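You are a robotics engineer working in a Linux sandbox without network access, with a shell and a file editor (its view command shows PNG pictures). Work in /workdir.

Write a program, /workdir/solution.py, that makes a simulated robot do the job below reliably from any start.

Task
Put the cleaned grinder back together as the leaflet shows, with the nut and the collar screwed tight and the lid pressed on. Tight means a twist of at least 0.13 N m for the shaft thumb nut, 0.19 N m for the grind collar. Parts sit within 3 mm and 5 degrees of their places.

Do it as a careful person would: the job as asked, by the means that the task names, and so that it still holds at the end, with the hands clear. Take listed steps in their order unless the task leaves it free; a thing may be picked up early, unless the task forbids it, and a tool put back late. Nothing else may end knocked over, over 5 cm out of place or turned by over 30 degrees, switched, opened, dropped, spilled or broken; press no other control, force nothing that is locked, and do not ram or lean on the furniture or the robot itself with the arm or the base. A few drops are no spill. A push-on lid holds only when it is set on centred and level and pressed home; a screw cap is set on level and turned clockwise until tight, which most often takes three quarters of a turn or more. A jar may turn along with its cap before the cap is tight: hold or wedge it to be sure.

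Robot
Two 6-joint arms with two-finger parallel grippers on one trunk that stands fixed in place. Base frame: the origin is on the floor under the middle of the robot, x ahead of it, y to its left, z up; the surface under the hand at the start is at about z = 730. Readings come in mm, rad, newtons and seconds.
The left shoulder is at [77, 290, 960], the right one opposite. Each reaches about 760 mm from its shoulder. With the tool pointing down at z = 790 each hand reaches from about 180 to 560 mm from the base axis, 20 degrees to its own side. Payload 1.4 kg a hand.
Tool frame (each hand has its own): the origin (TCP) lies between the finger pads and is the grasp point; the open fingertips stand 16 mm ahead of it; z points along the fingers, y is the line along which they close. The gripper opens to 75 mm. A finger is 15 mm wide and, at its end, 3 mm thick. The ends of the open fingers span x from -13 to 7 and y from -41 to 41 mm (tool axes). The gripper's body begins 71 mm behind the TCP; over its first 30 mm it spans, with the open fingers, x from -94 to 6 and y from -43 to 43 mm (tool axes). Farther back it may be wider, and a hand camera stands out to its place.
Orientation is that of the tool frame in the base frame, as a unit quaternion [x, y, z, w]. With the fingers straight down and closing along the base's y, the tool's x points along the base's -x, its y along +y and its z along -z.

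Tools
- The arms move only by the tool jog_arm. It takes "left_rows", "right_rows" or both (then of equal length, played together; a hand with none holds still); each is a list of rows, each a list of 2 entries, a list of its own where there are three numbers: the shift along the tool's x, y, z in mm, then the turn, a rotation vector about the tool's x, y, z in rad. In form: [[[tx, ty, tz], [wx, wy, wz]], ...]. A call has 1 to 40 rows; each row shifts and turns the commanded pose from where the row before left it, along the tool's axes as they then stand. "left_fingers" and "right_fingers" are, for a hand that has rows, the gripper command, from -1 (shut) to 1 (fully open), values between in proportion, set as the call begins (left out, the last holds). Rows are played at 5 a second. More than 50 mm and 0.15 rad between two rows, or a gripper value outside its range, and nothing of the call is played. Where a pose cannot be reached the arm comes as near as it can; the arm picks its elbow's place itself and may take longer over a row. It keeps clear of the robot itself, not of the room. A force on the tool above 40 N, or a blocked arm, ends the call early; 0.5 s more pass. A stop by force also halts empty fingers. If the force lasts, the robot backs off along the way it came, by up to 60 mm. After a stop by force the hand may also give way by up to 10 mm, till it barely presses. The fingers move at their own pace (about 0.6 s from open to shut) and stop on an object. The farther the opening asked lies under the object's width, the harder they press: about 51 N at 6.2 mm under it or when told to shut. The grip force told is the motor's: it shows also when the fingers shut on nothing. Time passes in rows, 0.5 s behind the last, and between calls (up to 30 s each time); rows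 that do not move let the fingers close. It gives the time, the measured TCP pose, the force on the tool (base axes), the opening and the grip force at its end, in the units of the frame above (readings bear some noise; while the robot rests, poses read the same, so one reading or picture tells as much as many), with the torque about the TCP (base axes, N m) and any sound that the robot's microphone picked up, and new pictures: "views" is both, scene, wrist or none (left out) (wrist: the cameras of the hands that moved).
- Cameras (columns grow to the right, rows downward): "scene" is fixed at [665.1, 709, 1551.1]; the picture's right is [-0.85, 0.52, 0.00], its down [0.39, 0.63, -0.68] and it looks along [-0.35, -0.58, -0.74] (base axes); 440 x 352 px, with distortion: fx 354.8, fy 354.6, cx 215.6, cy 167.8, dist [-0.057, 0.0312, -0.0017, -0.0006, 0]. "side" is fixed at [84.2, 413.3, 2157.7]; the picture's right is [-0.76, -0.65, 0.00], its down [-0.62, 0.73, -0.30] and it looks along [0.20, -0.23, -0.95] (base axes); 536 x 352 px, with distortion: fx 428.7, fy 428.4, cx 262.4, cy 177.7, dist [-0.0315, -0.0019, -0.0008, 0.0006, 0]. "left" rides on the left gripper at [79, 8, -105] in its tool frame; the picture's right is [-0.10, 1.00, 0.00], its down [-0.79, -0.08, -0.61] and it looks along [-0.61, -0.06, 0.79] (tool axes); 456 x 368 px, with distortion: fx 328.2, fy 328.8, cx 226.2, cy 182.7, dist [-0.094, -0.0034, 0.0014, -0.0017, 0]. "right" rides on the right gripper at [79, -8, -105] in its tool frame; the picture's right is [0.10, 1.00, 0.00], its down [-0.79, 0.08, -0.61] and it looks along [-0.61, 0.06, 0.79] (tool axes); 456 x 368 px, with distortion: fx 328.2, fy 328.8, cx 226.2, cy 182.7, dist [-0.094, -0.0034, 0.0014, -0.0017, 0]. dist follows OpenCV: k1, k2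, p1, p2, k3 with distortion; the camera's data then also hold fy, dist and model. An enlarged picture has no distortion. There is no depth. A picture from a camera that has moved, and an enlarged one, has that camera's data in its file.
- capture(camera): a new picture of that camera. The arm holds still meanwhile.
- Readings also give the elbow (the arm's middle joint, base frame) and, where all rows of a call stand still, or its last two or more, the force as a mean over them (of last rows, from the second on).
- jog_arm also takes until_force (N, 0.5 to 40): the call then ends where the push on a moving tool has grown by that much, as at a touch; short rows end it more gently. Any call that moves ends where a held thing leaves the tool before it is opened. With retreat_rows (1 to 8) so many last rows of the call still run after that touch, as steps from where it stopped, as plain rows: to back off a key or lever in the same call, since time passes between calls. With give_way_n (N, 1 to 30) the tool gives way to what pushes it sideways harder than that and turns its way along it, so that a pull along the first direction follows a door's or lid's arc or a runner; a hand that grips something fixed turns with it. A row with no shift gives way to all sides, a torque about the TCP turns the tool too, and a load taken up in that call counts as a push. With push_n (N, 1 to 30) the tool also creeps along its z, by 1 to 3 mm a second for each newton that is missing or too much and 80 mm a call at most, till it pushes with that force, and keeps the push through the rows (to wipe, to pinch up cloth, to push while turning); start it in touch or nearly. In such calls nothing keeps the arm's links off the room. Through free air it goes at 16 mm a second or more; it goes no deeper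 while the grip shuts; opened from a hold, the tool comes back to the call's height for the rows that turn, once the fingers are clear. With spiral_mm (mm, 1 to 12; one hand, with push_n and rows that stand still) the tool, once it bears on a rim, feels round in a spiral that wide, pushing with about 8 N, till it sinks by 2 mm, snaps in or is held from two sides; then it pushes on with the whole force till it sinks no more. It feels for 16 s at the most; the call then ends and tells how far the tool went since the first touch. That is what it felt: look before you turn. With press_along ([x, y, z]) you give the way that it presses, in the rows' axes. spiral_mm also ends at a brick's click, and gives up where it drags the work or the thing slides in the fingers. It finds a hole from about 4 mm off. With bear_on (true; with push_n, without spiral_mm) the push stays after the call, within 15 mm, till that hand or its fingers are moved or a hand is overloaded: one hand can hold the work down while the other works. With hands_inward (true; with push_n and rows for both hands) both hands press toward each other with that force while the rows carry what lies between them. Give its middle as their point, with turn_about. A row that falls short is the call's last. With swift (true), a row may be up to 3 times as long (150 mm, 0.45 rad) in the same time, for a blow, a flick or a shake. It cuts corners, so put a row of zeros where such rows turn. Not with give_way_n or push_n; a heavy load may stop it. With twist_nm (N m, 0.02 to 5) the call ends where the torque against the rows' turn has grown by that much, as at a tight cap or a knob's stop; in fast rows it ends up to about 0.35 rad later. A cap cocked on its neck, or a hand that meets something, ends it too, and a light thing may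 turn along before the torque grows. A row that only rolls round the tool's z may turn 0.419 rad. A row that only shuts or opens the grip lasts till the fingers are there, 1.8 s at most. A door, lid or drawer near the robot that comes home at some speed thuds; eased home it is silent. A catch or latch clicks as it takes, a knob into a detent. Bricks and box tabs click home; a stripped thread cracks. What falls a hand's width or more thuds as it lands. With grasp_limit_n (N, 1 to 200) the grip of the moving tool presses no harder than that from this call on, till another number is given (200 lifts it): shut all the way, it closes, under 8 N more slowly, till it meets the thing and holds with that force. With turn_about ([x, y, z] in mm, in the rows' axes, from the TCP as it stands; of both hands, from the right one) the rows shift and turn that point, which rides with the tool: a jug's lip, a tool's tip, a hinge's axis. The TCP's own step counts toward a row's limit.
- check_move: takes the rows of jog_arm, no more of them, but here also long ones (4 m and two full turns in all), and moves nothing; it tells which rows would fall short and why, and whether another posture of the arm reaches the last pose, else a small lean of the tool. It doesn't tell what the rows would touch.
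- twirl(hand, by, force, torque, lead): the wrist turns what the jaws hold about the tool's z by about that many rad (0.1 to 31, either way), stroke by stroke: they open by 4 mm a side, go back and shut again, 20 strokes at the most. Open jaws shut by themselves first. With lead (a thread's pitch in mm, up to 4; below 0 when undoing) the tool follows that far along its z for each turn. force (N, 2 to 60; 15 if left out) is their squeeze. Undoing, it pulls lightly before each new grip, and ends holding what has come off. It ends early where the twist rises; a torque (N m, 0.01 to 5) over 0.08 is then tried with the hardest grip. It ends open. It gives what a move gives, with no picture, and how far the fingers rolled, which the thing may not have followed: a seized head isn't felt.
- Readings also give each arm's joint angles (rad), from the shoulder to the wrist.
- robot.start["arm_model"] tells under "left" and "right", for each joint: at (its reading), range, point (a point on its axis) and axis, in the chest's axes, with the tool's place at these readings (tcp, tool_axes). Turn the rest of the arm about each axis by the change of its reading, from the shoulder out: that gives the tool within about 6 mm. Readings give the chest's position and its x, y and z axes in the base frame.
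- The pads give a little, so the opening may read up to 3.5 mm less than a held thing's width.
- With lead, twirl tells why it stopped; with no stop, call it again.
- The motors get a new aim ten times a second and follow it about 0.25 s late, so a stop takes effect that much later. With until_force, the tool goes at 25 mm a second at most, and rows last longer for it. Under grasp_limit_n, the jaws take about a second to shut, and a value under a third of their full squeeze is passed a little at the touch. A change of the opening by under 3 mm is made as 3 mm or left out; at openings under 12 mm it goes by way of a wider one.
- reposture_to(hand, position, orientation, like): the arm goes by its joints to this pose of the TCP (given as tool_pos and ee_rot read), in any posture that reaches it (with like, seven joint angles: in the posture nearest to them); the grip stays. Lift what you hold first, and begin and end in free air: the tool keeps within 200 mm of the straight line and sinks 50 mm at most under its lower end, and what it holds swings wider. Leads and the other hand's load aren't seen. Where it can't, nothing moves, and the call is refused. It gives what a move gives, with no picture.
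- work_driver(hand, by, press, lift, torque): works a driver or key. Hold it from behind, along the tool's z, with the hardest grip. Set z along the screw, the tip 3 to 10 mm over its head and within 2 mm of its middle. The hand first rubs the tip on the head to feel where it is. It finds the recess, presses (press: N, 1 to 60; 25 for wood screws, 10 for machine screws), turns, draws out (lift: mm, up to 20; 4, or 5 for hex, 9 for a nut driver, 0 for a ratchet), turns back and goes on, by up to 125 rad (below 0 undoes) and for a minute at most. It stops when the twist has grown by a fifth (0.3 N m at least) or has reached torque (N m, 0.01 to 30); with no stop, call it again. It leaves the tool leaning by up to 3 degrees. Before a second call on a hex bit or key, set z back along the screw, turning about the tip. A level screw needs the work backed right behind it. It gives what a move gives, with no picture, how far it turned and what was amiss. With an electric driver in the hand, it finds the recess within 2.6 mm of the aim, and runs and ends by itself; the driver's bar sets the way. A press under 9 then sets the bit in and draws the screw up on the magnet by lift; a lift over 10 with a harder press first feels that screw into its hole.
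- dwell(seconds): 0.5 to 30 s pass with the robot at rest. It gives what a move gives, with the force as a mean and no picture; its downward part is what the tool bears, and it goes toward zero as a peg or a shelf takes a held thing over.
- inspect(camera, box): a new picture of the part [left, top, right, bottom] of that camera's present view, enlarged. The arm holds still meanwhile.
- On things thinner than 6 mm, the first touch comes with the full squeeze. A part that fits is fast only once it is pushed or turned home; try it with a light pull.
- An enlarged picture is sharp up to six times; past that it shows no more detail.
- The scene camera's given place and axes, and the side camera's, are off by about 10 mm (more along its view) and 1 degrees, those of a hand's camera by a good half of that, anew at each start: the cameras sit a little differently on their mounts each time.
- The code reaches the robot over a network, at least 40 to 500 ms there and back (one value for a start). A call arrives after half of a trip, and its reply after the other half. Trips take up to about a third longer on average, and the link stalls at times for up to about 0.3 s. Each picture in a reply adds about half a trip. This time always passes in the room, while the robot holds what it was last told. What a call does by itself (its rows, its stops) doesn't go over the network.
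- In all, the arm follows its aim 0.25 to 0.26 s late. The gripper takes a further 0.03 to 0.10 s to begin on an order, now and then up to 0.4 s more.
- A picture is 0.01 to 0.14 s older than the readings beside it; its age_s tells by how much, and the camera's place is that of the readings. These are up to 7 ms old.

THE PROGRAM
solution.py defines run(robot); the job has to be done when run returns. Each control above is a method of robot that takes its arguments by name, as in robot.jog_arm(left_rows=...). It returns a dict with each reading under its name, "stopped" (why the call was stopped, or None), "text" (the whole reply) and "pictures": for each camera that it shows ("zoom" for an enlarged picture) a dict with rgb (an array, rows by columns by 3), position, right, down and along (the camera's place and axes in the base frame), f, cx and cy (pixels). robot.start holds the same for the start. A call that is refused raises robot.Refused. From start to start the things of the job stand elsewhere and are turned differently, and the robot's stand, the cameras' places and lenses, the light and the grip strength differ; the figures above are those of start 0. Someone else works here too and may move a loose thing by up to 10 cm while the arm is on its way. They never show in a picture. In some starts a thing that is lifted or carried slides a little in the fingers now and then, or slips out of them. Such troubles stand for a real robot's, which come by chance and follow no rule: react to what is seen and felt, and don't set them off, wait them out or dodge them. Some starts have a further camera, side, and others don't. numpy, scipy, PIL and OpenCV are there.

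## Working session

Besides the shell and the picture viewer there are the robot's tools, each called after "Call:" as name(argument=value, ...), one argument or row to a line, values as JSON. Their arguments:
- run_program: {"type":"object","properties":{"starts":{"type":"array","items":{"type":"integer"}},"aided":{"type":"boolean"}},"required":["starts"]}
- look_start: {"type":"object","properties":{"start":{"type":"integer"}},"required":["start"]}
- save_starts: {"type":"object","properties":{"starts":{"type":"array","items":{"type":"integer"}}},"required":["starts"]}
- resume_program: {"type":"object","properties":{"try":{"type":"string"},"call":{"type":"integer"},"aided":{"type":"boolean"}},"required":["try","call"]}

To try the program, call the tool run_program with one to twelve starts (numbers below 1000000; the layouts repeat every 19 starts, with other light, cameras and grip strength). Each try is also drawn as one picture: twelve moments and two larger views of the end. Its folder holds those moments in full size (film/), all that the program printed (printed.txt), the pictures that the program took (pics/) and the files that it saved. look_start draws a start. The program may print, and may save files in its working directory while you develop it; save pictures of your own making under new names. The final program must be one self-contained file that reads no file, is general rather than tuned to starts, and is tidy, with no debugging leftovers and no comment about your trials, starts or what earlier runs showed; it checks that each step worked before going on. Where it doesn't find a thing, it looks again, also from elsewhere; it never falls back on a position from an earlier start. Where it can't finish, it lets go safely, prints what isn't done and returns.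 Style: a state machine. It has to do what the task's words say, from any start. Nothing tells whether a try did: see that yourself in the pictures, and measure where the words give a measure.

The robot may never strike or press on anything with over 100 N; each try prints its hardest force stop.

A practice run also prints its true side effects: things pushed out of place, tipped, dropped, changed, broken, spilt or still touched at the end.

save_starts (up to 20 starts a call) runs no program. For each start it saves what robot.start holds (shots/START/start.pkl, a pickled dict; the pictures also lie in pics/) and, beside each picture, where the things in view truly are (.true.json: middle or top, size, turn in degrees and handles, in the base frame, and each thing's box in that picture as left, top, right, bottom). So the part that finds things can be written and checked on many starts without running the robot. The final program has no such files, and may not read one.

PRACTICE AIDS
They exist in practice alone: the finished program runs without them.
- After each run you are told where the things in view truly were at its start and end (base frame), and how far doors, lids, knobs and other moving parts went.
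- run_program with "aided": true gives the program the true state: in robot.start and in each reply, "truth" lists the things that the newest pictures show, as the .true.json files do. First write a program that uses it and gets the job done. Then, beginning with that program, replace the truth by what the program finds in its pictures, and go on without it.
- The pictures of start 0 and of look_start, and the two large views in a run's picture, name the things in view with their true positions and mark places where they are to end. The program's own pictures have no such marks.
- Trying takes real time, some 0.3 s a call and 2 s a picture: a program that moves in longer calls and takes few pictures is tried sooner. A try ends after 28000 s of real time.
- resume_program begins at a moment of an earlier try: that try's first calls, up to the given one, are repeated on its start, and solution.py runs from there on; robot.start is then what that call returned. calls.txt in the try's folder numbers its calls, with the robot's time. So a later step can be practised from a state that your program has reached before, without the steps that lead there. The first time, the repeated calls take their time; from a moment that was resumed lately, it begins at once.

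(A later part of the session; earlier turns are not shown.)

```bash
cd /workdir; cat src/f_arm.py src/g_room.py
```

```text
# ---------------------------------------------------------------- the arms

class Setback(Exception):
    """A step did not work out; the state machine decides what to do next."""


def probes(shape):
    """Points on a shape's edges, as balls without size."""
    points = shape.points[::max(1, len(shape.points) // 150)]
    return np.c_[points, np.zeros(len(points))]


def moved(frame, balls):
    return np.c_[apply(frame, balls[:, :3]), balls[:, 3]]


class Arm:
    """One arm: where its hand truly is, and how it is moved.

    `q` are the joint angles as read.  The errors between them and the true pose are the stand's
    shift and turn, an offset for each joint, the sag of four joints, and a drift for the rest.
    """

    DRIFT = np.array([0.8, 0.8, 0.8, 0.002, 0.002, 0.002])
    ERRORS = np.r_[8, 8, 5, 0.015, 0.015, 0.01, 0.002, 0.01, 0.01, 0.05, 0.05, 0.05, 5e-4, 5e-4, 0.005, 0.006, DRIFT]
    SAG = (0.0006, 0.0003, 0.006, 0.015)
    STIFFNESS = np.array([80, 80, 80, 10, 10, 10])
    MASSES = np.array([1.47, 0.98, 0.47, 0.4, 0.7])
    LAG = np.array([2, 4, 5, 3, 3, 3]) * 1e-3
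    WIND_UP = np.array([24, 48, 36, 36, 36, 36]) * 1e-3
    GIRTH = [45] * 10 + [55, 48]
    RUN_UP = 22.0

    def __init__(self, robot, side, belief):
        self.robot, self.side, self.belief = robot, side, belief
        self.chain = Chain(robot.start["arm_model"][side], np.round(robot.start["chest position"]))
        self.span = belief.add(np.r_[np.zeros(12), self.SAG, np.zeros(6)], self.ERRORS)
        self.told = self.aim = self.told_in(robot.start)
        self.adrift, self.load, self.play, self.bias, self.played = True, None, 0.0, np.zeros(3), 0
        self.read(robot.start)
        belief.constrain(self.jacobian()[:3], apply(inverse(self.frame), self.told[:3, 3]), [5] * 3)
        outward = np.sign(self.chain.base[1])
        self.home = hand_down(self.chain.base * (1, 1, 0) + (300, 130 * outward, 1000), 0.4 * outward, 15 * DEG)
        self.lens = robot.start["pictures"][side]
        mount = inverse(self.told) @ camera_frame(self.lens)
        self.camera = Thing(belief, "camera", mount, (3.6, 3.6, 7.7, 0.007, 0.007, 0.007), self)
        self.fingers = Thing(belief, "fingers", np.eye(4), (0.1, 0.1, 0.1, 0.002, 0.002, 0.002), self)

    def told_in(self, reply):
        return pose(Rotation.from_quat(reply[f"{self.side}_ee_rot"]).as_matrix(), reply[f"{self.side}_tool_pos"])

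    def read(self, reply):
        self.angles = reply[f"{self.side}_joint angles"]
        self.gap = float(reply[f"{self.side}_finger_gap"])
        self.torque = np.array(reply[f"{self.side}_wrist_torque"])
        self.note(self.told_in(reply))

    def note(self, told):
        distance, angle = gap_between(self.told, told)
        if distance + 250 * angle > 0.3:
            self.belief.fade(slice(self.span.stop - 6, self.span.stop),
                             math.exp(-(distance + 250 * angle + 2) / 120), self.DRIFT)
        self.told = told
        self.q, aimed = self.chain.solve(told), self.chain.solve(self.aim)
        if self.q is None:
            self.q = np.array(self.angles)[Chain.JOINTS]
        if aimed is not None and not self.adrift:
            self.play = -0.002 * np.clip((aimed[0] - self.q[0]) / 0.003, -1, 1)

    # The error model

    def weights(self, q):
        """Torques of gravity on the four joints that sag."""
        points, axes, tool = self.chain.links(q)
        wrist = apply(tool, self.chain.wrist)
        centres = np.array([(points[1] + points[2]) / 2, 0.55 * points[2] + 0.45 * points[3],
                            (points[3] + wrist) / 2, wrist, apply(tool, (-44, 0, -100))])
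        arms = [self.MASSES[j - 1:] @ (centres[j - 1:] - points[j]) for j in range(1, 5)]
        return (np.cross(arms, -9.81e-3 * UP) * axes[1:5]).sum(axis=1)

    def bend(self, q):
        errors = self.belief.mean[self.span]
        return errors[6:12] + np.r_[self.play, errors[12:16] * self.weights(q), 0]

    def ends(self):
        """The errors before and behind the joints, as poses."""
        errors, base = self.belief.mean[self.span], self.chain.base
        return shift(*base) @ twist(errors[:6]) @ shift(*-base), twist(errors[16:])

    def frame_at(self, q):
        stand, drift = self.ends()
        return stand @ self.chain.forward(q + self.bend(q)) @ drift

    @property
    def frame(self):
        return self.frame_at(self.q)

    def joints_for(self, frame):
        """The readings at which the hand truly has this pose; None out of reach."""
        stand, drift = self.ends()
        true = self.chain.solve(inverse(stand) @ frame @ inverse(drift))
        return None if true is None else true - self.bend(true - self.belief.mean[self.span][6:12])

    def jacobian(self):
        points, axes, tool = self.chain.links(self.q + self.bend(self.q))
        joints = adjoint(inverse(tool)) @ np.c_[np.cross(points, axes), axes].T
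        result = np.zeros((6, len(self.belief.mean)))
        result[:, self.span] = np.c_[adjoint(inverse(tool) @ shift(*self.chain.base)), joints,
                                     joints[:, 1:5] * self.weights(self.q), np.eye(6)]
        return result

    def balls(self, q, gap=None, frame=None):
        """The arm as balls (x, y, z, radius): coarse and as read, or, given a gap, with the true hand in detail."""
        points, _, tool = self.chain.links(q)
        frame = tool if gap is None else frame
        links = np.vstack([np.linspace(points[1], points[2], 6), np.linspace(points[2], points[3], 6)[1:], points[4]])
        hand = COARSE_HAND if gap is None else hand_balls(round(gap))
        return np.vstack([np.c_[links, self.GIRTH], moved(frame, hand)])

    def load_balls(self):
        return moved(self.load.local, probes(self.load.shape)) if self.load else None

    # Moving

    def rows(self, aims):
        """Rows of jog_arm through these commanded poses, and the pose after each."""
        rows, poses = [], [self.aim]
        for aim in aims:
            start = poses[-1]
            distance, angle = gap_between(start, aim)
            count = max(1, math.ceil(distance / 48), math.ceil(angle / 0.145))
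            for k in range(count):
                poses.append(between(start, aim, (k + 1) / count))
                step = untwist(inverse(poses[-2]) @ poses[-1])
                rows.append([step[:3].tolist(), step[3:].tolist()])
        return rows, poses[1:]

    def jog(self, aims, gap=None, **options):
        """Play commanded poses.  Returns the last reply; `adrift` tells that the aim is no longer known."""
        rows, poses = self.rows(aims)
        self.played += len(rows)
        if gap is not None:
            options[f"{self.side}_fingers"] = float(np.clip(gap / 37.5 - 1, -1, 1))
        for i in range(0, len(rows), 40):
            reply = self.robot.jog_arm(**{f"{self.side}_rows": rows[i:i + 40]}, **options)
            cut_short = bool(reply["stopped"]) or "out of reach" in reply["text"]
            self.aim = poses[:i + 40][-1]
            self.adrift = self.adrift or cut_short or "push_n" in options
            self.read(reply)
            if cut_short or "push_n" in options:
                self.aim = self.told
                break
        return reply

    def follow(self, path, gap=None, **options):
        """Play joint angles; a move that is cut short is a setback."""
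        reply = self.jog([self.chain.forward(q) for q in path], gap, **options)
        if reply["stopped"] or "out of reach" in reply["text"]:
            raise Setback(f"the {self.side} arm was stopped: {reply['stopped'] or 'out of reach'}")

    def paced(self, path):
        """A closely spaced path thinned to rows as long as allowed, slowing toward both ends."""
        path = np.vstack([self.q, path])
        poses = [self.chain.forward(q) for q in path]
        lengths = np.cumsum([0] + [max(np.divide(gap_between(a, b), (46, 0.14))) for a, b in zip(poses, poses[1:])])
        marks = np.cumsum(np.r_[0.5, np.ones(math.ceil(lengths[-1] + 0.1) - 1), 0.4, 0.15, 0])
        return np.array([np.interp(marks * lengths[-1] / marks[-1], lengths, joint) for joint in path.T]).T

    def objection(self, path):
        """Why the robot would not go through these joint angles; empty if it would."""
        poses = [self.aim] + [self.chain.forward(q) for q in path[::math.ceil(len(path) / 40)]]
        steps = [untwist(inverse(a) @ b) for a, b in zip(poses, poses[1:])]
        try:
            reply = self.robot.check_move(**{f"{self.side}_rows": [[s[:3].tolist(), s[3:].tolist()] for s in steps]})
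        except self.robot.Refused:
            return ""
        return reply.get(f"{self.side} hand would fall short") or ""

    def regain(self):
        """In free air: make sure of the commanded pose, which is lost at a stop and creeps over many rows."""
        if self.adrift or self.played > 150:
            self.aim = self.told if self.adrift else self.aim
            try:
                self.read(self.robot.reposture_to(
                    hand=self.side, position=self.aim[:3, 3].tolist(), like=list(self.angles),
                    orientation=Rotation.from_matrix(self.aim[:3, :3]).as_quat().tolist()))
                self.adrift, self.played = False, 0
            except self.robot.Refused:
                pass

    def grip(self, gap, force=200):
        self.jog([self.aim], gap, grasp_limit_n=force)

    def line(self, goal, way, heights):
        """Joint angles for poses that lie back from a goal by these heights."""
        path = [self.joints_for(shift(*(np.asarray(way) * height)) @ goal) for height in heights]
        if min(self.chain.slack(q) for q in path) < 0:
            raise Setback(f"the {self.side} arm cannot reach there")

    def glide(self, goal, way, gain, **options):
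        """Come in to a pose against the direction `way`, with each joint turning one way so that its lag repeats.

        What the hand misses by is made up for in the next glide.
        """
        shares = np.array([0.5, 1, 1, 0.7, 0.4, 0.15, 0, 0, 0])
        path = self.line(shift(*self.bias) @ goal, way, self.RUN_UP * np.array([0.7, 1, 1, 0.85, 0.7, 0.5, 0.3, 0.12, 0]))
        signs = np.where(path[-1] - path[1] > -2e-3, 1, -1)
        extra = signs * np.maximum(self.WIND_UP - signs * (path[-1] - path[1]), 0)
        self.follow(path - shares[:, None] * extra + signs * self.LAG, **options)
        self.bias = np.clip(self.bias + gain * np.clip(goal[:3, 3] - self.frame[:3, 3], -4, 4), -6, 6)

    def advance(self, goal, step=3.0, **options):
        """Go straight on to a pose near by, keeping the lag that the joints have."""
        count = math.ceil(gap_between(self.frame, goal)[0] / step)
        offset = goal[:3, 3] - self.frame[:3, 3]
        path = self.line(self.frame, offset, np.arange(count + 1) / count)
        self.follow(path[1:] - path[0] + self.chain.solve(self.aim), **options)

    def settle(self, goal, gaps, within):
        """Bring an empty hand to a pose near by.  Going from one gap to the other shakes the joints free of friction."""
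        for _ in range(4):
            aim = shift(*self.bias) @ goal
            count = math.ceil(gap_between(self.frame, aim)[0] / 8 + 0.01)
            self.follow(self.line(aim, self.frame[:3, 3] - aim[:3, 3], np.arange(count)[::-1] / count), gaps[0])
            self.grip(gaps[1])
            miss = goal[:3, 3] - self.frame[:3, 3]
            if norm(miss @ goal[:3, :3] * (1, 0.5, 1)) < within:
                break
            self.bias = np.clip(self.bias + 0.5 * miss, -5, 5)
            within *= 1.15

    def line_up(self, goal, way, height, within, look=lambda: None, **options):
        """Come to rest at a height over goal(), at most `within` to its side, with the joints ready to go on."""
        looked = None
        for gain in (0.8, 0.5, 0.4, 0.4):
            self.glide(shift(*(height * way)) @ goal(), way, gain, **options)
            if looked is None or gap_between(looked, self.frame)[0] > 3:
                looked = self.frame
                look()
            if norm(np.cross(goal()[:3, 3] - self.frame[:3, 3], way)) < within:
                break
            within *= 1.25

    def slide(self, offset, step=10.0, gap=None, **options):
        """Move straight by an offset in the base frame."""
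        count = math.ceil(norm(offset) / step)
        path = self.line(self.frame, offset, np.arange(1, count + 1) / count)
        self.follow(path + self.LAG * np.clip((path[-1] - self.q) / 0.01, -1, 1), gap, **options)

    def withdraw(self, way, length):
        """Move away in a direction, drawing the hand back as well where the reach is short."""
        for back in (0, 0.7, 2, 10):
            offset = length * unit(way - back * self.frame[:3, 2])
            if self.chain.slack(self.joints_for(shift(*offset) @ self.frame)) > 0:
                return self.slide(offset)

    def wiggle(self, goal, radius, force):
        """Press with a force at a pose while circling ever wider about its upright, and come back to it."""
        shares = np.r_[np.linspace(0.3, 1, 18), np.linspace(1, 0, 9), 0]
        angles = RANDOM.uniform(0, TURN) + np.arange(len(shares)) * 0.8
        offsets = radius * shares[:, None] * np.c_[np.cos(angles), np.sin(angles), 0 * angles]
        lean = self.lean(PAD, force)
        self.follow([self.line(goal, offset, [1])[0] + lean for offset in offsets])

    def lean(self, point, force):
        """How far the joints are told to go on so that a point of the hand presses with a force."""
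        points, axes, _ = self.chain.links(self.q)
        torques = (np.cross(apply(self.told, point) - points, force) * axes).sum(axis=1) / 1000
        return torques * (1 / self.STIFFNESS + np.r_[0, self.SAG, 0])


# ---------------------------------------------------------------- keeping clear

class Room:
    """What one arm has to keep clear of: the table, the things, the robot's trunk and the other arm."""

    MARGIN = 14.0

    def __init__(self, arm, placed, other=None):
        """`placed` are (shape, pose) pairs, `other` the balls of the other arm."""
        self.arm, self.other = arm, other
        self.solids = [(shape, inverse(frame)) for shape, frame in placed]
        corners = np.array([apply(frame, list(itertools.product(*zip(shape.low, shape.high)))) for shape, frame in placed])
        self.lows, self.highs = corners.reshape(-1, 8, 3).min(axis=1), corners.reshape(-1, 8, 3).max(axis=1)

    def spaces(self, frames, balls, cap=MARGIN):
        """For each pose, the least distance from balls carried there to the table and the things."""
        frames = np.reshape(frames, (-1, 4, 4))
        points = (balls[:, :3] @ frames[:, :3, :3].transpose(0, 2, 1) + frames[:, None, :3, 3]).reshape(-1, 3)
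        radii = np.tile(balls[:, 3], len(frames))
        least = np.minimum(points[:, 2] - radii - TABLE, cap)
        low, high = (points.T - radii).min(axis=1) - cap, (points.T + radii).max(axis=1) + cap
        for i in np.nonzero(((self.lows < high) & (self.highs > low)).all(axis=1))[0]:
            shape, back = self.solids[i]
            least = np.minimum(least, shape.distance(apply(back, points), cap + radii) - radii)
        return least.reshape(len(frames), -1).min(axis=1)

    def from_robot(self, q):
        """The least distance from the robot's stand and from the other arm."""
        balls = self.arm.balls(q)[6:]
        least = (SHAPES["trunk"].distance(balls[:, :3], 120) - balls[:, 3]).min() + 6
        if self.other is not None:
            least = min(least, (cdist(balls[:, :3], self.other[:, :3]) - balls[:, 3:] - self.other[:, 3]).min())
        return float(least)

    def clearance(self, q, gap, load=None, cap=MARGIN, frame=None):
        """The room round the arm at these joint angles; `load` are the balls of what it holds."""
        frame = self.arm.frame_at(q) if frame is None else frame
        balls = self.arm.balls(q, gap, frame)
        if load is not None:
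            balls = np.vstack([balls, moved(frame, load)])
        return min(self.spaces(np.eye(4), balls, cap)[0], self.from_robot(q))

    def at(self, frame, gap, load=None, cap=MARGIN, slack=0.04):
        """The room round the arm with the hand at a pose; far below zero out of reach."""
        q = self.arm.joints_for(frame)
        return self.clearance(q, gap, load, cap, frame) if self.arm.chain.slack(q) > slack else -100.0

    def routes(self, goal, gap, load=None):
        """Clear ways from where the arm is to a goal, as closely spaced joint angles; the plainest first."""
        chain, start = self.arm.chain, self.arm.q
        ends = [(chain.forward(q)[:3, 3], self.clearance(q, gap, load)) for q in (start, goal)]

        def steps(a, b):
            return np.linspace(a, b, 2 + int(np.abs((b - a) * (30, 30, 25, 17, 14, 10)).max()))[1:]

        def free(q):
            place = chain.forward(q)[:3, 3]
            need = min([self.MARGIN] + [room + 0.15 * norm(place - end) for end, room in ends]) - 1.5
            return chain.slack(q) > 0 and self.clearance(q, gap, load) >= need

        def raised(q, by):
            if not by:
                return q
            tool = chain.forward(q)
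            inward = unit(np.r_[(chain.base - tool[:3, 3])[:2], 0])
            tries = [chain.solve(shift(*(by * (UP + k * inward))) @ tool) for k in (0, 0.4, 0.8)]
            return next((q for q in tries if chain.slack(q) > 0.02), q - by / 450 * np.array([0, 1, 0, 0, 0, 0]))

        rises = sorted(itertools.product((0, 40, 90, 150, 220, 290), repeat=2), key=sum)
        ways = itertools.chain(
            ([raised(start, a), raised(goal, b)] for a, b in rises),
            ([raised(start, a), raised((start + goal) / 2, 150) + RANDOM.normal(0, 0.3, 6), raised(goal, b)]
             for a, b in RANDOM.choice((0, 40, 90, 150), (80, 2))))
        tested = {}
        for way in ways:
            legs = [(a, b) for a, b in zip([start, *way], [*way, goal]) if a is not b]
            for a, b in legs:
                key = a.tobytes() + b.tobytes()
                if key not in tested:
                    tested[key] = all(free(q) for q in RANDOM.permutation(steps(a, b)))
                if not tested[key]:
                    break
            else:
                yield np.vstack([steps(a, b) for a, b in legs])
```

```bash
cd /workdir; cat src/h_bench.py src/j_fasten.py
```

```text
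# ---------------------------------------------------------------- the bench: looking and travelling

class Bench:
    """Both arms, the things on the table, and what the hand cameras tell about them."""

    SHARPEST = 6.5

    def __init__(self, robot):
        self.robot, self.belief = robot, Belief()
        self.arms = [Arm(robot, side, self.belief) for side in ("left", "right")]
        self.things = []
        for arm in self.arms:
            self.calibrate(arm, robot.start["pictures"][arm.side])

    def other(self, arm):
        return self.arms[1 - self.arms.index(arm)]

    def add(self, kind, frame, spread):
        self.things.append(Thing(self.belief, kind, frame, spread))
        return self.things[-1]

    def room(self, arm, skip=(), also=(), alone=False):
        other = self.other(arm)
        placed = [(thing.shape, thing.frame) for thing in self.things if thing is not arm.load and thing not in skip]
        return Room(arm, placed + list(also), None if alone else other.balls(other.q))

    def go(self, arm, frame, gap=None):
        """Bring the hand to a pose through free air.  Tells whether there was a way."""
        arm.regain()
        goal, room = arm.joints_for(frame), self.room(arm)
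        if arm.chain.slack(goal) < 0:
            raise Setback(f"the {arm.side} arm cannot reach there")
        for path in itertools.islice(room.routes(goal, max(gap or 0, arm.gap), arm.load_balls()), 0, 24, 3):
            path = arm.paced(path)
            if min(room.from_robot(q) for q in path) > 32 or not arm.objection(path):
                arm.bias = np.zeros(3)
                arm.follow(path, gap)
                return True
        return False

    def park(self, arm):
        return gap_between(arm.frame, arm.home)[0] > 30 and self.go(arm, arm.home)

    def travel(self, arm, frame, gap=None):
        """Bring the hand to a pose; the other arm makes way if it has to."""
        goal = arm.joints_for(frame)
        if goal is not None and self.room(arm).from_robot(goal) < min(30, self.room(arm, alone=True).from_robot(goal)):
            self.park(self.other(arm))
        if not (self.go(arm, frame, gap) or self.park(self.other(arm)) and self.go(arm, frame, gap)):
            raise Setback(f"no clear way for the {arm.side} arm")

    # Pictures

    def snap(self, arm, points=None, spare=0.0):
        """A picture from a hand, enlarged so that it just holds these points with some millimetres to spare."""
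        lens = arm.lens
        size, middle = np.array(lens["rgb"].shape[1::-1]), np.array([lens["cx"], lens["cy"]])
        box = np.r_[0, 0, size]
        if points is not None:
            local = apply(inverse(arm.camera.frame), points)
            depth = max(float(np.median(local[:, 2])), 50.0)
            flat = np.clip(local[:, :2] / np.maximum(local[:, 2:], 20), -0.8, 0.8)
            uv = middle + lens["f"] * flat * (1 + lens["dist"][0] * (flat ** 2).sum(axis=1, keepdims=True))
            low, high = uv.min(axis=0) - spare * lens["f"] / depth, uv.max(axis=0) + spare * lens["f"] / depth
            low, high = np.clip(low, 0, size), np.clip(high, 0, size)
            half = size / 2 * min(1, max(((high - low) / size).max(), lens["f"] / depth / self.SHARPEST, 1 / 6))
            centre = np.clip((low + high) / 2, half, size - half)
            box = np.r_[centre - half, centre + half]
        picture = self.robot.inspect(camera=arm.side, box=np.round(box).astype(int).tolist())["pictures"]["zoom"]
        arm.note(camera_frame(picture) @ inverse(arm.camera.anchor))
        return View(picture, arm.camera.frame)

    def panorama(self, arm):
        """All that a hand's camera sees, twice as sharp: four enlarged pictures put together."""
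        lens = arm.lens
        size = np.array(lens["rgb"].shape[1::-1])
        whole = dict(f=2 * lens["f"], cx=2 * lens["cx"], cy=2 * lens["cy"], rgb=np.zeros((*2 * size[::-1], 3), np.uint8))
        for corner in itertools.product((0, 0.48), repeat=2):
            box = np.r_[size * corner, size * np.add(corner, 0.52)]
            tile = self.robot.inspect(camera=arm.side, box=np.round(box).astype(int).tolist())["pictures"]["zoom"]
            scale = whole["f"] / tile["f"]
            warp = np.array([(scale, 0, whole["cx"] - scale * tile["cx"]), (0, scale, whole["cy"] - scale * tile["cy"])])
            cv2.warpAffine(tile["rgb"], warp, tuple(2 * size), whole["rgb"], cv2.INTER_CUBIC, cv2.BORDER_TRANSPARENT)
        arm.note(camera_frame(tile) @ inverse(arm.camera.anchor))
        return View({**tile, **whole}, arm.camera.frame)

    def covers(self, but=None, hands=None):
        """What may hide a thing, as (shape, pose, margin)."""
        things = [(thing.shape, thing.frame, 0.3) for thing in self.things if thing is not but and thing.kind != "board"]
        hands = [(hand_shape(round(arm.gap)), arm.frame, 0.8) for arm in (self.arms if hands is None else hands)]
        return things + hands + [(SHAPES["trunk"], np.eye(4), 2.0)]

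    def fit(self, view, camera, thing, shape=None, covers=None):
        """Find a thing near where it is expected and take that in.  Returns the fit, or None."""
        view.frame = camera.frame
        shape, frame = shape or thing.shape, thing.frame
        covers = self.covers(thing) if covers is None else covers
        points = view.edges(shape, frame, covers)[0]
        if len(points) < 12:
            return None
        centre, size = points.mean(axis=0), 2 * norm(points.std(axis=0))
        ray = centre - apply(inverse(frame), view.eye)
        noise = variance([0.1] * 3 + [0.001 + 0.25 / size] * 3, centre)
        noise[:3, :3] += np.outer(ray, ray) * (0.003 if thing.kind in ("body", "fingers") else 0.004 + 0.2 / size) ** 2
        frame, cov = thing.apparent(ray), self.belief.doubt(thing, camera, ray) + noise
        there = adjoint(shift(*-centre))[:3]
        there, along = there @ cov @ there.T, unit(ray)
        across = np.eye(3) - np.outer(along, along)
        reach, depth = 3 * math.sqrt(np.linalg.eigvalsh(across @ there @ across)[-1]), math.sqrt(along @ there @ along)
        depths = (0, -1.3 * depth, 1.3 * depth) if depth * size * view.scale(frame[:3, 3]) ** 2 > 4 * view.f else (0,)
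        guesses = [frame @ shift(*(along * d)) @ turn for d in depths
                   for turn in variants(shape, cov, centre * (0, 0, 1) if shape.period < TURN else centre)]
        starts = [frame]
        if reach * view.scale(apply(frame, centre)) > 4 or len(guesses) > 1:
            guesses = [guesses[i] for i in RANDOM.permutation(len(guesses))[:150]]
            starts += search(view, shape, guesses, reach, covers, keep=3 + len(guesses) // 15)
        stiffness = np.linalg.inv(cov)
        fits = [refine(view, shape, start, stiffness, frame, covers) for start in starts]
        misses = [untwist(inverse(frame) @ fit.frame) for fit in fits]
        merits = [fit.score - 0.004 * miss @ stiffness @ miss for fit, miss in zip(fits, misses)]
        best = fits[int(np.argmax(merits))]
        if max(merits) < max(0.38 if thing.kind == "spring" else 0.45, 0.16 + 2 / math.sqrt(best.count)):
            return None
        self.belief.observe(thing, camera, ray, inverse(view.frame) @ best.frame, best.info, noise)
        return best

    def calibrate(self, arm, picture):
        """Learn where the camera sits from the fingers that it sees."""
        return self.fit(View(picture), arm.camera, arm.fingers, hand_shape(round(arm.gap, 1)), ())

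    def sight(self, arm, things, points=None, spare=6.0):
        """Look at things, and tell for each whether it was found."""
        if points is None:
            points = np.vstack([apply(thing.frame, thing.shape.points) for thing in things])
        spread = max(math.sqrt(np.diag(self.belief.doubt(thing, arm.camera))[:3].max()) for thing in things)
        view = self.snap(arm, points, spare + 2.5 * spread)
        return [self.fit(view, arm.camera, thing) for thing in things]

    def showing(self, points, eye, but=None, hands=()):
        """The share of these points that no thing and none of these hands hides from a place."""
        hidden = np.zeros(len(points), bool)
        for shape, frame, margin in self.covers(but, hands):
            back = inverse(frame)
            hidden[~hidden] = shape.hides(apply(back, points[~hidden]), apply(back, eye), margin)
        return 1 - hidden.mean()

    def in_sight(self, arm, thing):
        """Whether enough of a thing should show to a hand's camera."""
        points = apply(thing.frame, probes(thing.shape)[::3, :3])
        local = apply(inverse(arm.camera.frame), points)
        inside = (np.abs(local[:, :2]) < local[:, 2:] * (0.66, 0.53)).all(axis=1)
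        return inside.mean() > 0.5 and inside.mean() * self.showing(points[inside], arm.camera.frame[:3, 3], thing, self.arms) > 0.35

    def viewpoint(self, arm, point, distances, merit, pitches=(15, 0, 30, 42, -15), apart=24):
        """The best clear pose with the camera on a point, a little below the fingertips; merit(eye) is 0 to 1."""
        room, radial = self.room(arm), heading(point - arm.chain.base)
        choices = sorted((0.12 * i + 0.04 * k + 0.1 * abs(yaw), distance, pitch, radial + yaw)
                         for i, distance in enumerate(distances) for k, pitch in enumerate(pitches)
                         for yaw in np.arange(-90, 91, 15) * DEG)
        best, most = None, -0.3
        for cost, distance, pitch, yaw in choices:
            if 1 - cost <= most:
                break
            frame = hand_down(point, yaw, pitch * DEG) @ shift(*-apply(arm.camera.local, distance * unit((0, -0.2, 1))))
            if room.at(frame, arm.gap, arm.load_balls(), 25) >= 24 and room.from_robot(arm.joints_for(frame)) > apart:
                worth = merit(apply(frame, arm.camera.local[:3, 3]))
                if worth > 0.2 and worth - cost > most:
                    best, most = frame, worth - cost
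        return best

    def visit(self, arm, thing, distances=(190, 250, 330)):
        """Go where a thing shows well, and look at it."""
        points = apply(thing.frame, probes(thing.shape)[::4, :3])
        frame = self.viewpoint(arm, thing.middle, distances, lambda eye: self.showing(points, eye, thing))
        if frame is None:
            return None
        self.travel(arm, frame)
        return self.sight(arm, [thing])[0]


# ---------------------------------------------------------------- screwing and pressing

@dataclass
class Thread:
    """A thread's lead and the grip that turns it.

    Near its end it is turned in pieces; it is tight once the wrist has lagged by so much more than usual so often.
    """

    lead: float
    force: float
    piece: float
    lag: float
    times: int


THREADS = {"nut": Thread(1.25, 200, 0.45, 1.15 * DEG, 4), "collar": Thread(1.5, 35, 0.24, 2.2 * DEG, 2)}
TIP = np.array([5.0, 0.0, 16.0])


def longest_run(flags):
    """First and last index of the longest stretch of true flags; None if there is none."""
    runs = [list(group) for flag, group in itertools.groupby(range(len(flags)), flags.__getitem__) if flag]
    return max(((run[0], run[-1]) for run in runs), key=lambda ends: ends[1] - ends[0], default=None)


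class Fastener(Fitter):
    """Turning and pressing along the shaft, with a hand that may have to lean to get there."""

    def on_shaft(self, part, local, angle, height):
        """The pose of a hand that holds a part so, at an angle and a height over its seat."""
        return self.body.frame @ shift(*RECIPES[part.kind].seat) @ shift(z=height) @ spin(z=angle) @ local

    def stroke_ends(self, arm, part, local, heights):
        """The angles from and to which a hand can turn a part clockwise; None if it cannot."""
        room, opening = self.room(arm, [part], alone=True), RECIPES[part.kind].width + 10
        radial = heading(-apply(inverse(self.body.frame), arm.chain.base)) - heading(local[:3, 1]) + TURN / 4
        angles = radial + np.linspace(1.2, -1.2, 21)
        run = longest_run([all(room.at(self.on_shaft(part, local, angle, height), opening, cap=2, slack=0.07) > 1
                               for height in heights) for angle in angles])
        return run and (angles[run[0]], angles[run[1]])

    def turn(self, arm, part, local, angles, heights, **options):
        """Swing the hand about the shaft from one angle and height to another."""
        shares = np.linspace(0, 1, 2 + int(abs(angles[1] - angles[0]) / 0.135))
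        path = [arm.joints_for(shift(*arm.bias) @ self.on_shaft(part, local, np.interp(share, (0, 1), angles),
                                                                np.interp(share, (0, 1), heights)))
                for share in np.r_[shares[1:-1], 1 - 0.3 * shares[1], 1]]
        if min(map(arm.chain.slack, path)) < 0:
            raise Setback(f"the {arm.side} arm cannot turn the {part.kind}")
        if min(map(self.room(arm).from_robot, path)) < 30:
            self.park(self.other(arm))
        arm.jog([arm.chain.forward(q) for q in path], **options)

    def lag(self, arm):
        """How far the hand trails a clockwise turn about the shaft."""
        return float(rotvec(arm.told @ inverse(arm.aim)) @ self.body.frame[:3, 2])

    def plan_strokes(self, part):
        """The arm, its hold and the ends of its strokes for screwing a part on."""
        recipe, choices = RECIPES[part.kind], []
        for arm in self.arms:
            for pitch in range(5, 55, 5):
                local = hand_down((0, 0, recipe.pads[0]), 0, pitch * DEG) @ shift(*-PAD)
                ends = self.stroke_ends(arm, part, local, (0, recipe.rest, recipe.rest + 15 + Arm.RUN_UP))
                if ends and ends[0] - ends[1] > 0.5:
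                    choices.append((ends[0] - ends[1] - pitch / 25, len(choices), arm, local, ends))
                    if ends[0] - ends[1] > 2:
                        break
        if not choices:
            raise Setback(f"no hand can turn the {part.kind}")
        return max(choices)[2:]

    def stroke(self, arm, part, local, ends, height, hard):
        """Grip a part, turn it clockwise and let go.  Returns the angle reached and the wrist's last lag.

        With a lag given as `hard` it goes in pieces, and ends at the first that is as hard.
        """
        recipe, thread = RECIPES[part.kind], THREADS[part.kind]
        sink = 4 if height > recipe.rest - 0.6 else 0
        arm.grip(0, thread.force)
        if abs(arm.gap - recipe.width + 1) > 4:
            raise Setback(f"the fingers missed the {part.kind}")
        marks = np.linspace(*ends, 1 + math.ceil((ends[0] - ends[1]) / thread.piece) if hard else 2)
        heights = np.maximum(height - thread.lead * (ends[0] - marks) / TURN, 0) - sink
        for k in range(1, len(marks)):
            self.turn(arm, part, local, marks[k - 1:k + 1], heights[k - 1:k + 1], **({} if hard else {"twist_nm": 0.4}))
            lag = None if arm.adrift else self.lag(arm)
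            if lag is None or hard and lag > hard:
                break
        arm.follow([arm.q])
        arm.grip(recipe.width + 10)
        return wrap(heading((inverse(self.body.frame) @ arm.frame @ inverse(local))[:3, 0]) - marks[k]) + marks[k], lag

    def screw(self, part):
        """Screw a part on, stroke by stroke, till the wrist is wound up against it time and again."""
        recipe, thread = RECIPES[part.kind], THREADS[part.kind]
        arm, local, ends = self.plan_strokes(part)
        seat, way, gaps = shift(*recipe.seat), self.body.frame[:3, 2], (recipe.width + 14, recipe.width + 5)

        def height():
            return max(self.offset(part, seat)[0][2], 0)

        def start():
            return self.on_shaft(part, local, ends[0], height())

        self.travel(arm, shift(*(30 * way)) @ start(), recipe.width)
        arm.settle(shift(*(15 * way)) @ start(), gaps[::-1], 2.5)
        self.compare(arm, part)
        arm.settle(start(), gaps, 1.5)
        easy, turned, looked, tight, stopped = [0.7 * DEG], 0.0, 0.0, 0, False
        for _ in range(round((recipe.rest / thread.lead + 4) * TURN / (ends[0] - ends[1])) + 2 * thread.times):
            near = stopped or tight or height() < 0.9 + thread.lead * (ends[0] - ends[1]) / TURN
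            hard = min(np.median(easy), 1.2 * DEG) + thread.lag if near else None
            reached, lag = self.stroke(arm, part, local, ends, height(), hard)
            stopped = lag is None
            if not stopped and not near:
                easy.append(lag)
            tight += not stopped and bool(near) and lag > hard
            if tight == thread.times:
                return arm.withdraw(way, 35)
            turned += ends[0] - reached
            lower = max(height() - thread.lead * (ends[0] - reached) / TURN, 0)
            part.put(self.body.frame @ seat @ shift(z=lower), (0.2, 0.2, 0.6, 0.01, 0.01, 1), self.body)
            arm.regain()
            self.turn(arm, part, local, (reached, ends[0]), (lower, lower))
            if near or turned - looked > 0.9 * TURN:
                looked = turned
                self.body.loosen((0.5, 0.5, 0.05, 0.001, 0.001, 0.01))
                if not self.compare(arm, part):
                    raise Lost(part)
            if norm(start()[:3, 3] - arm.frame[:3, 3]) > 3:
                arm.settle(start(), gaps, 2.2)
        raise Setback(f"the {part.kind} does not get tight")

    def press(self, part, force):
        """Press on the middle of a part's top with the shut fingertips."""
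        way, choices = self.body.frame[:3, 2], []
        top = apply(part.local, (0, 0, part.shape.high[2]))
        for arm, pitch in itertools.product(self.arms, np.arange(5, 65, 5) * DEG):
            local = hand_down(top, heading(-apply(inverse(self.body.frame), arm.chain.base)), pitch) @ shift(*-TIP)
            room = self.room(arm, [part], alone=True)
            if all(room.at(shift(*(h * way)) @ self.body.frame @ local, 0, slack=0.1) > 3 for h in (-5, 10 + arm.RUN_UP)):
                choices.append((pitch, len(choices), arm, local))
        if not choices:
            raise Setback(f"no hand can press the {part.kind}")
        _, _, arm, local = min(choices)
        self.travel(arm, shift(*((10 + arm.RUN_UP) * way)) @ self.body.frame @ local, 0)
        arm.line_up(lambda: self.body.frame @ local, way, 10, 1.5, lambda: self.compare(arm, part))
        arm.advance(shift(*(-3 * way)) @ self.body.frame @ local)
        touch, lean = arm.chain.solve(arm.aim), arm.lean(TIP, -force * way)
        shares = np.linspace(0, 1, 13)[1:]
        reply = arm.jog([arm.chain.forward(touch + share * lean) for share in np.r_[shares, 1, 1, 1]])
        if not arm.adrift:
            arm.follow([touch + share * lean for share in 1 - shares])
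        arm.slide(30 * way)
        return reply
```

```bash
cd /workdir; cat src/i_skills.py
```

```text
# ---------------------------------------------------------------- taking and seating parts

@dataclass
class Recipe:
    """How a part is held and where it belongs, in the grinder body's frame."""

    width: float
    pads: tuple
    seat: tuple
    guide: float
    drop: float = 1.0
    force: float = 200
    turns: int = 24
    rest: float = 0.0
    wall: float = 0.0
    noses: tuple = (0.0,)
    pitch: float = 15.0
    room: float = 0.7


RECIPES = {
    "cup": Recipe(53, (48, 52), (89.9, 0, 24), 3, force=25, wall=24.6),
    "chute": Recipe(21.5, (33, 30, 36), (84.7, 0, 89.4), 14, turns=1),
    "sweeper": Recipe(17.2, (9.6, 10.4, 11.2), (0, 0, 130), 44, 15),
    "cone": Recipe(30, (6, 8, 10), (0, 0, 142), 32, 10),
    "spacer": Recipe(16, (2.5, 4, 5), (0, 0, 159), 15, 6),
    "nut": Recipe(18, (6, 8), (0, 0, 163), 11, rest=7.2),
    "spring": Recipe(9, (13.0,), (35, 0, 130), 9.2, 5.4, 20, noses=(3, -1.5), pitch=35, room=1.8),
    "carrier": Recipe(58, (20, 21.5), (0, 0, 135.5), 14.5, 4, turns=3),
    "ring": Recipe(47, (17.5, 19), (0, 0, 142.6), 17.1, 7),
    "collar": Recipe(57, (36, 40), (0, 0, 141.5), 8.5, rest=5.1),
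    "guard": Recipe(12.4, (22, 26), (0, 0, 167.7), 18.8, 8),
    "hopper": Recipe(57, (26, 30), (0, 0, 179.5), 7),
    "bellows": Recipe(56, (26, 30), (0, 0, 209.5), 6, force=10),
    "lid": Recipe(57, (12.5, 14), (0, 0, 240.5), 7),
}
CHUTE_GRIP, WALL_GRIP = -14.0, 4.0


class Lost(Setback):
    """A thing is not where it was."""

    def __init__(self, thing):
        super().__init__(f"the {thing.kind} is not where it was")
        self.thing = thing


@dataclass
class Grasp:
    """A way to take a part: the hand's pose in the part's frame, and how far the fingers open for it."""

    arm: Arm
    local: np.ndarray
    width: float
    opening: float
    cost: float


def way_out(frame):
    """The direction nearest to straight up in which open fingers leave what is between them."""
    return unit(UP - frame[2, 1] * frame[:3, 1])


class Fitter(Bench):
    """The hands' skills."""

    HOVER = 45.0

    def seats(self, part):
        """The poses, in the body's frame, in which a part is in its place."""
        recipe = RECIPES[part.kind]
        places = [recipe.seat]
        if part.kind == "spring":
            places = [apply(spin(z=slot), recipe.seat) for slot in SLOTS]
            others = [thing.local[:3, 3] for thing in self.things if thing.holder is self.body and thing is not part]
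            places = [place for place in places if all(norm(place - other) > 10 for other in others)]
        first = SLOTS[0] if part.kind == "carrier" else 0
        return [shift(*place) @ spin(z=first + k * TURN / recipe.turns) for place in places for k in range(recipe.turns)]

    def best_seat(self, arm, part, local, width, room, strict):
        """For a hand that holds a part so: (cost, seat, height of letting go), or None.  A plan has to be strict."""
        recipe, body = RECIPES[part.kind], self.body.frame
        drops = recipe.rest + np.linspace(0, recipe.drop, 4)
        heights = np.r_[drops, drops[-1] + 4, drops[-1] + 9, recipe.guide + 4]
        top = recipe.guide + 5 + arm.RUN_UP
        seats, costs = [], []
        for seat in self.seats(part):
            q = arm.joints_for(body @ seat @ shift(z=top) @ local)
            slack = arm.chain.slack(q)
            if slack > (0.09 if strict else 0.03):
                seats.append(seat)
                costs.append(0.4 * abs(q[5]) + 0.4 * abs(q[4] - math.pi / 2) + 5 * max(0, 0.16 - slack))
        if not seats:
            return None
        frames = body @ np.array(seats)[:, None] @ np.array([shift(z=height) for height in heights]) @ local
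        spaces = room.spaces(frames, hand_balls(round(width + 5)), 4).reshape(len(seats), -1)
        spaces = np.minimum.accumulate(spaces[:, ::-1], axis=1)[:, :-5:-1]
        totals = np.c_[costs] + 0.15 * (4 - spaces) + 1.5 * np.maximum(0, recipe.room + 1 - spaces) + 0.05 * (drops - drops[0])
        totals[spaces < recipe.room - (0 if strict else 1.5)] = np.inf
        for i in np.argsort(totals.min(axis=1)):
            k = totals[i].argmin()
            if totals[i, k] < np.inf and min(room.at(body @ seats[i] @ shift(z=h) @ local, width + 5, cap=4, slack=0.02)
                                             for h in (drops[k], top)) > min(spaces[i, k], 3) - 0.1:
                return totals[i, k], seats[i], drops[k]
        return None

    def grasps(self, arm, part):
        """Ways of taking a part that the arm can reach, as (cost, key, pose in the part's frame, width), cheapest first."""
        recipe, frame, found = RECIPES[part.kind], part.frame, []
        along = CHUTE_GRIP if part.kind == "chute" else 0
        yaws = (0, math.pi) if part.kind == "chute" else np.arange(24) * TURN / 24
        sides = {0, recipe.wall, -recipe.wall}
        spots = enumerate(itertools.product(recipe.pads, recipe.noses))
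        for (k, (pad, nose)), side, yaw, pitch in itertools.product(spots, sides, yaws, range(-45, 70, 5)):
            local = shift(x=along) @ spin(z=yaw) @ hand_down((0, side, pad), 0, pitch * DEG) @ shift(*-PAD) @ shift(x=-nose)
            if (frame @ local)[2, 2] < -0.45:
                q = arm.joints_for(frame @ local)
                slack = arm.chain.slack(q)
                if slack > 0.05:
                    cost = 0.5 * k + bool(side) + abs(pitch - recipe.pitch) / 25 + 0.3 * abs(q[5]) + 4 * max(0, 0.2 - slack)
                    key = k, side, pitch, round(wrap(yaw, TURN / recipe.turns), 2)
                    found.append((cost, key, local, WALL_GRIP if side else recipe.width))
        return sorted(found, key=lambda item: item[0])

    def permitted(self, room, goal):
        """Near its stand the robot itself is asked whether the hand may come down to a pose."""
        path = room.arm.line(goal, way_out(goal), (self.HOVER, 20, -2))
        return min(map(room.from_robot, path)) > 22 or "robot's body" not in room.arm.objection(path)

    def plan_grasp(self, part, arms, onward, costs):
        """The best way to take a part; onward(arm, local, width) is the cost of what follows, None if it cannot be done.

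        Such costs are kept in `costs` for the next time.
        """
        frame, best = part.frame, None
        rooms = {arm: self.room(arm, alone=True) for arm in arms}
        for cost, key, local, width, arm in sorted(((*way, arm) for arm in arms for way in self.grasps(arm, part)),
                                                   key=lambda way: way[0]):
            if best and cost > best.cost - 0.4:
                break
            known = costs.get((arm, key), 0)
            if known is None or best and cost + known > best.cost:
                continue
            goal = frame @ local
            way = [shift(*(height * way_out(goal))) @ goal for height in (0, 8, 18, 30, self.HOVER + 5)]
            for extra, spare in ((0, 14), (0.5, 8)):
                opening = min(75, width + spare)
                space = rooms[arm].spaces(way, hand_balls(round(opening)), 4).min()
                if space > 0.5 and (arm, key) not in costs:
                    costs[arm, key] = onward(arm, local, width)
                if space > 0.5 and costs[arm, key] is not None:
                    total = cost + extra + 0.25 * (4 - space) + costs[arm, key]
                    if ((not best or total < best.cost) and min(rooms[arm].at(end, opening) for end in way[::4]) > 0.5
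                            and self.permitted(rooms[arm], goal)):
                        best = Grasp(arm, local, width, opening, total)
                if space > 1.5 or space < -6:
                    break
        return best

    def plan_for_seat(self, part):
        """A function that tells the best way for some arms to take a part straight to its place."""
        rooms, costs = {arm: self.room(arm, [part], alone=True) for arm in self.arms}, {}

        def onward(arm, local, width):
            best = self.best_seat(arm, part, local, width, rooms[arm], True)
            return best and best[0]

        return lambda arms: self.plan_grasp(part, arms, onward, costs)

    def take(self, part, plan):
        """Pick a part up from where it lies; plan(arms) gives the grasp.  Returns the arm that holds it."""
        recipe, grasp = RECIPES[part.kind], plan(self.arms)
        for look in range(3):
            if not grasp:
                raise Setback(f"no way to take the {part.kind}")
            arm, goal = grasp.arm, part.frame @ grasp.local
            hover = shift(*(self.HOVER * way_out(goal))) @ goal
            distance, angle = gap_between(arm.frame, hover)
            if look and distance < 12 and angle < 0.1:
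                break
            self.travel(arm, hover, grasp.opening)
            if self.in_sight(arm, part) and not self.sight(arm, [part])[0]:
                raise Lost(part)
            grasp = plan([arm])
        goal = part.frame @ grasp.local
        way = way_out(goal)
        clear = (apply(part.frame, part.shape.points) @ way).max() - apply(goal, PAD) @ way + 11
        snug = grasp.width + 5
        arm.settle(shift(*(clear * way)) @ goal, (max(grasp.opening - 10, 0), grasp.opening), 1.6)
        if grasp.width < 25 and self.in_sight(arm, part) and not self.sight(arm, [part])[0]:
            raise Lost(part)
        arm.settle(part.frame @ grasp.local, (grasp.opening, snug), 1.0 + 0.02 * grasp.width)
        arm.grip(0, recipe.force)
        if abs(arm.gap - grasp.width + 1) > min(4, 0.6 * grasp.width):
            raise Setback(f"the fingers missed the {part.kind}")
        self.hold(arm, part, grasp)
        arm.slide(30 * way)
        return arm

    def hold(self, arm, part, grasp):
        """The fingers have shut on a part: it has come to their middle."""
        arm.load = part
        axis = np.array([CHUTE_GRIP if part.kind == "chute" else 0, 0, apply(grasp.local, PAD)[2]])
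        unsure = angle_between(part.frame[:3, 2], UP) > 0.1 or grasp.width == WALL_GRIP
        part.hand_over(arm, (0.4, 0.4, 0.3, 0.03, 0.03, 0.06) * np.array(3 if unsure else 1), axis)
        across = np.r_[part.local[1, :3], 0, 0, 0]
        self.belief.rewrite(part.span, np.eye(len(self.belief.mean))[part.span], 9 * np.outer(across, across))
        jacobian = np.array([part.local[1, :3] @ adjoint(shift(*-axis))[:3], np.r_[0, 0, 0, np.cross(UP, across[:3])]])
        miss = apply(inverse(grasp.local), axis)[1] - apply(part.local, axis)[1], -part.local[1, 2]
        self.belief.constrain(jacobian @ part.jacobian_from(arm), np.array(miss), (0.2 + 0.6 * unsure, 0.02))

    def see_held(self, arm, part):
        """Look at a held part and the body; it is sought more widely if it has slid in the fingers."""
        if not self.compare(arm, part):
            part.loosen((2.5, 2.5, 3, 0.2, 0.2, 0.3), apply(inverse(part.local), PAD))
            if not self.compare(arm, part):
                raise Setback(f"the {part.kind} is not in the fingers as it was")

    def post_watcher(self, arm, part):
        """Bring the other hand's camera where it sees a held part from the side.  Returns that arm, or None."""
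        watcher, middle = self.other(arm), part.middle
        points = apply(part.frame, probes(part.shape)[::3, :3])

        def merit(eye):
            angle = angle_between(eye - middle, arm.camera.frame[:3, 3] - middle)
            return min(1, 1.25 * self.showing(points, eye, part, [arm])) ** 1.5 * min(1, math.sin(angle) / 0.75)

        local = apply(inverse(watcher.camera.frame), middle)
        if (150 < local[2] < 340 and angle_between(local, (0, -0.2, 1)) < 0.25 and merit(watcher.camera.frame[:3, 3]) > 0.7
                and self.room(watcher).from_robot(watcher.q) > 30):
            return watcher
        frame = self.viewpoint(watcher, middle, (250, 300, 350), merit, (25, 35, 12, 45), 45)
        return watcher if frame is not None and self.go(watcher, frame, 75) else None

    def compare(self, arm, part):
        """Look at a part and the body in one picture.  Tells whether the part was found."""
        seat = apply(self.body.frame, RECIPES[part.kind].seat if part.kind in ("cup", "chute") else (0, 0, 135))
        around = seat + 42 * np.array([(1, 0, 0), (-1, 0, 0), (0, 1, 0), (0, -1, 0), (0, 0, -0.4)])
        points = np.vstack([apply(part.frame, part.shape.points), around])
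        body, found = self.sight(arm, [self.body, part], points, 3)
        return found if body or not self.refind_body(arm) else self.sight(arm, [self.body, part], points, 3)[1]

    def refind_body(self, arm):
        """The body may have been pushed or turned: seek it more widely."""
        slant = angle_between(self.body.frame[:3, 2], UP)
        self.body.loosen((8, 8, 0.3 + 20 * slant, 0.002 + slant / 5, 0.002 + slant / 5, 0.15), (25, 0, 0))
        return self.sight(arm, [self.body])[0]

    def offset(self, part, seat):
        """A part's place relative to a seat, and its tilt."""
        relative = inverse(self.body.frame @ seat) @ part.frame
        return relative[:3, 3], angle_between(relative[:3, 2], UP)

    def insert(self, arm, part):
        """Bring a held part down into its place, or onto its thread.  Returns the seat."""
        recipe, clear = RECIPES[part.kind], RECIPES[part.kind].guide + 3
        way = self.body.frame[:3, 2]

        def goal():
            return self.body.frame @ seat @ inverse(part.local)

        for look in range(3):
            best = self.best_seat(arm, part, inverse(part.local), arm.gap + 1, self.room(arm, alone=True), False)
            if not best:
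                raise Setback(f"the {part.kind} cannot be seated as it is held")
            _, seat, drop = best
            hover = shift(*((clear + arm.RUN_UP) * way)) @ goal()
            distance, angle = gap_between(arm.frame, hover)
            if look and distance < 12 and angle < 0.1:
                break
            self.travel(arm, hover)
            self.see_held(arm, part)
        watcher = self.post_watcher(arm, part)

        def look():
            return [self.compare(camera, part) for camera in (arm, watcher) if camera]

        def height():
            return self.offset(part, seat)[0][2]

        def astray():
            return norm(self.offset(part, seat)[0][:2])

        for attempt in range(6):
            arm.line_up(goal, way, clear, 0.8, look)
            for level in sorted({max(recipe.guide - 3.5, drop - 1), max(recipe.guide - 8, drop - 1), drop - 1})[::-1]:
                arm.advance(shift(*(level * way)) @ goal(), 2 if level > recipe.guide - 9 else 4)
                for _ in range(2):
                    if height() > max(level + 1.2, drop + 0.8) and astray() < 5:
                        arm.wiggle(shift(*((height() - 1) * way)) @ goal(), min(3 + 0.4 * attempt, 0.4 * recipe.width), -1.5 * way)
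                if height() > level + 3 or astray() > 5:
                    break
            part.loosen((0.5, 0.5, 1, 0.04, 0.04, 0.03), apply(inverse(part.local), PAD))
            look()
            if height() < recipe.rest + recipe.drop + 1.5 and astray() < min(2.8, recipe.width / 6):
                return seat
            arm.slide(max(clear + 4 - height(), 5) * way, 5)
        raise Setback(f"the {part.kind} does not go in")

    def let_go(self, arm, way, rise):
        arm.follow([arm.q])
        arm.grip(max(arm.gap + 6, 13))
        arm.load = None
        arm.withdraw(way, rise)
```

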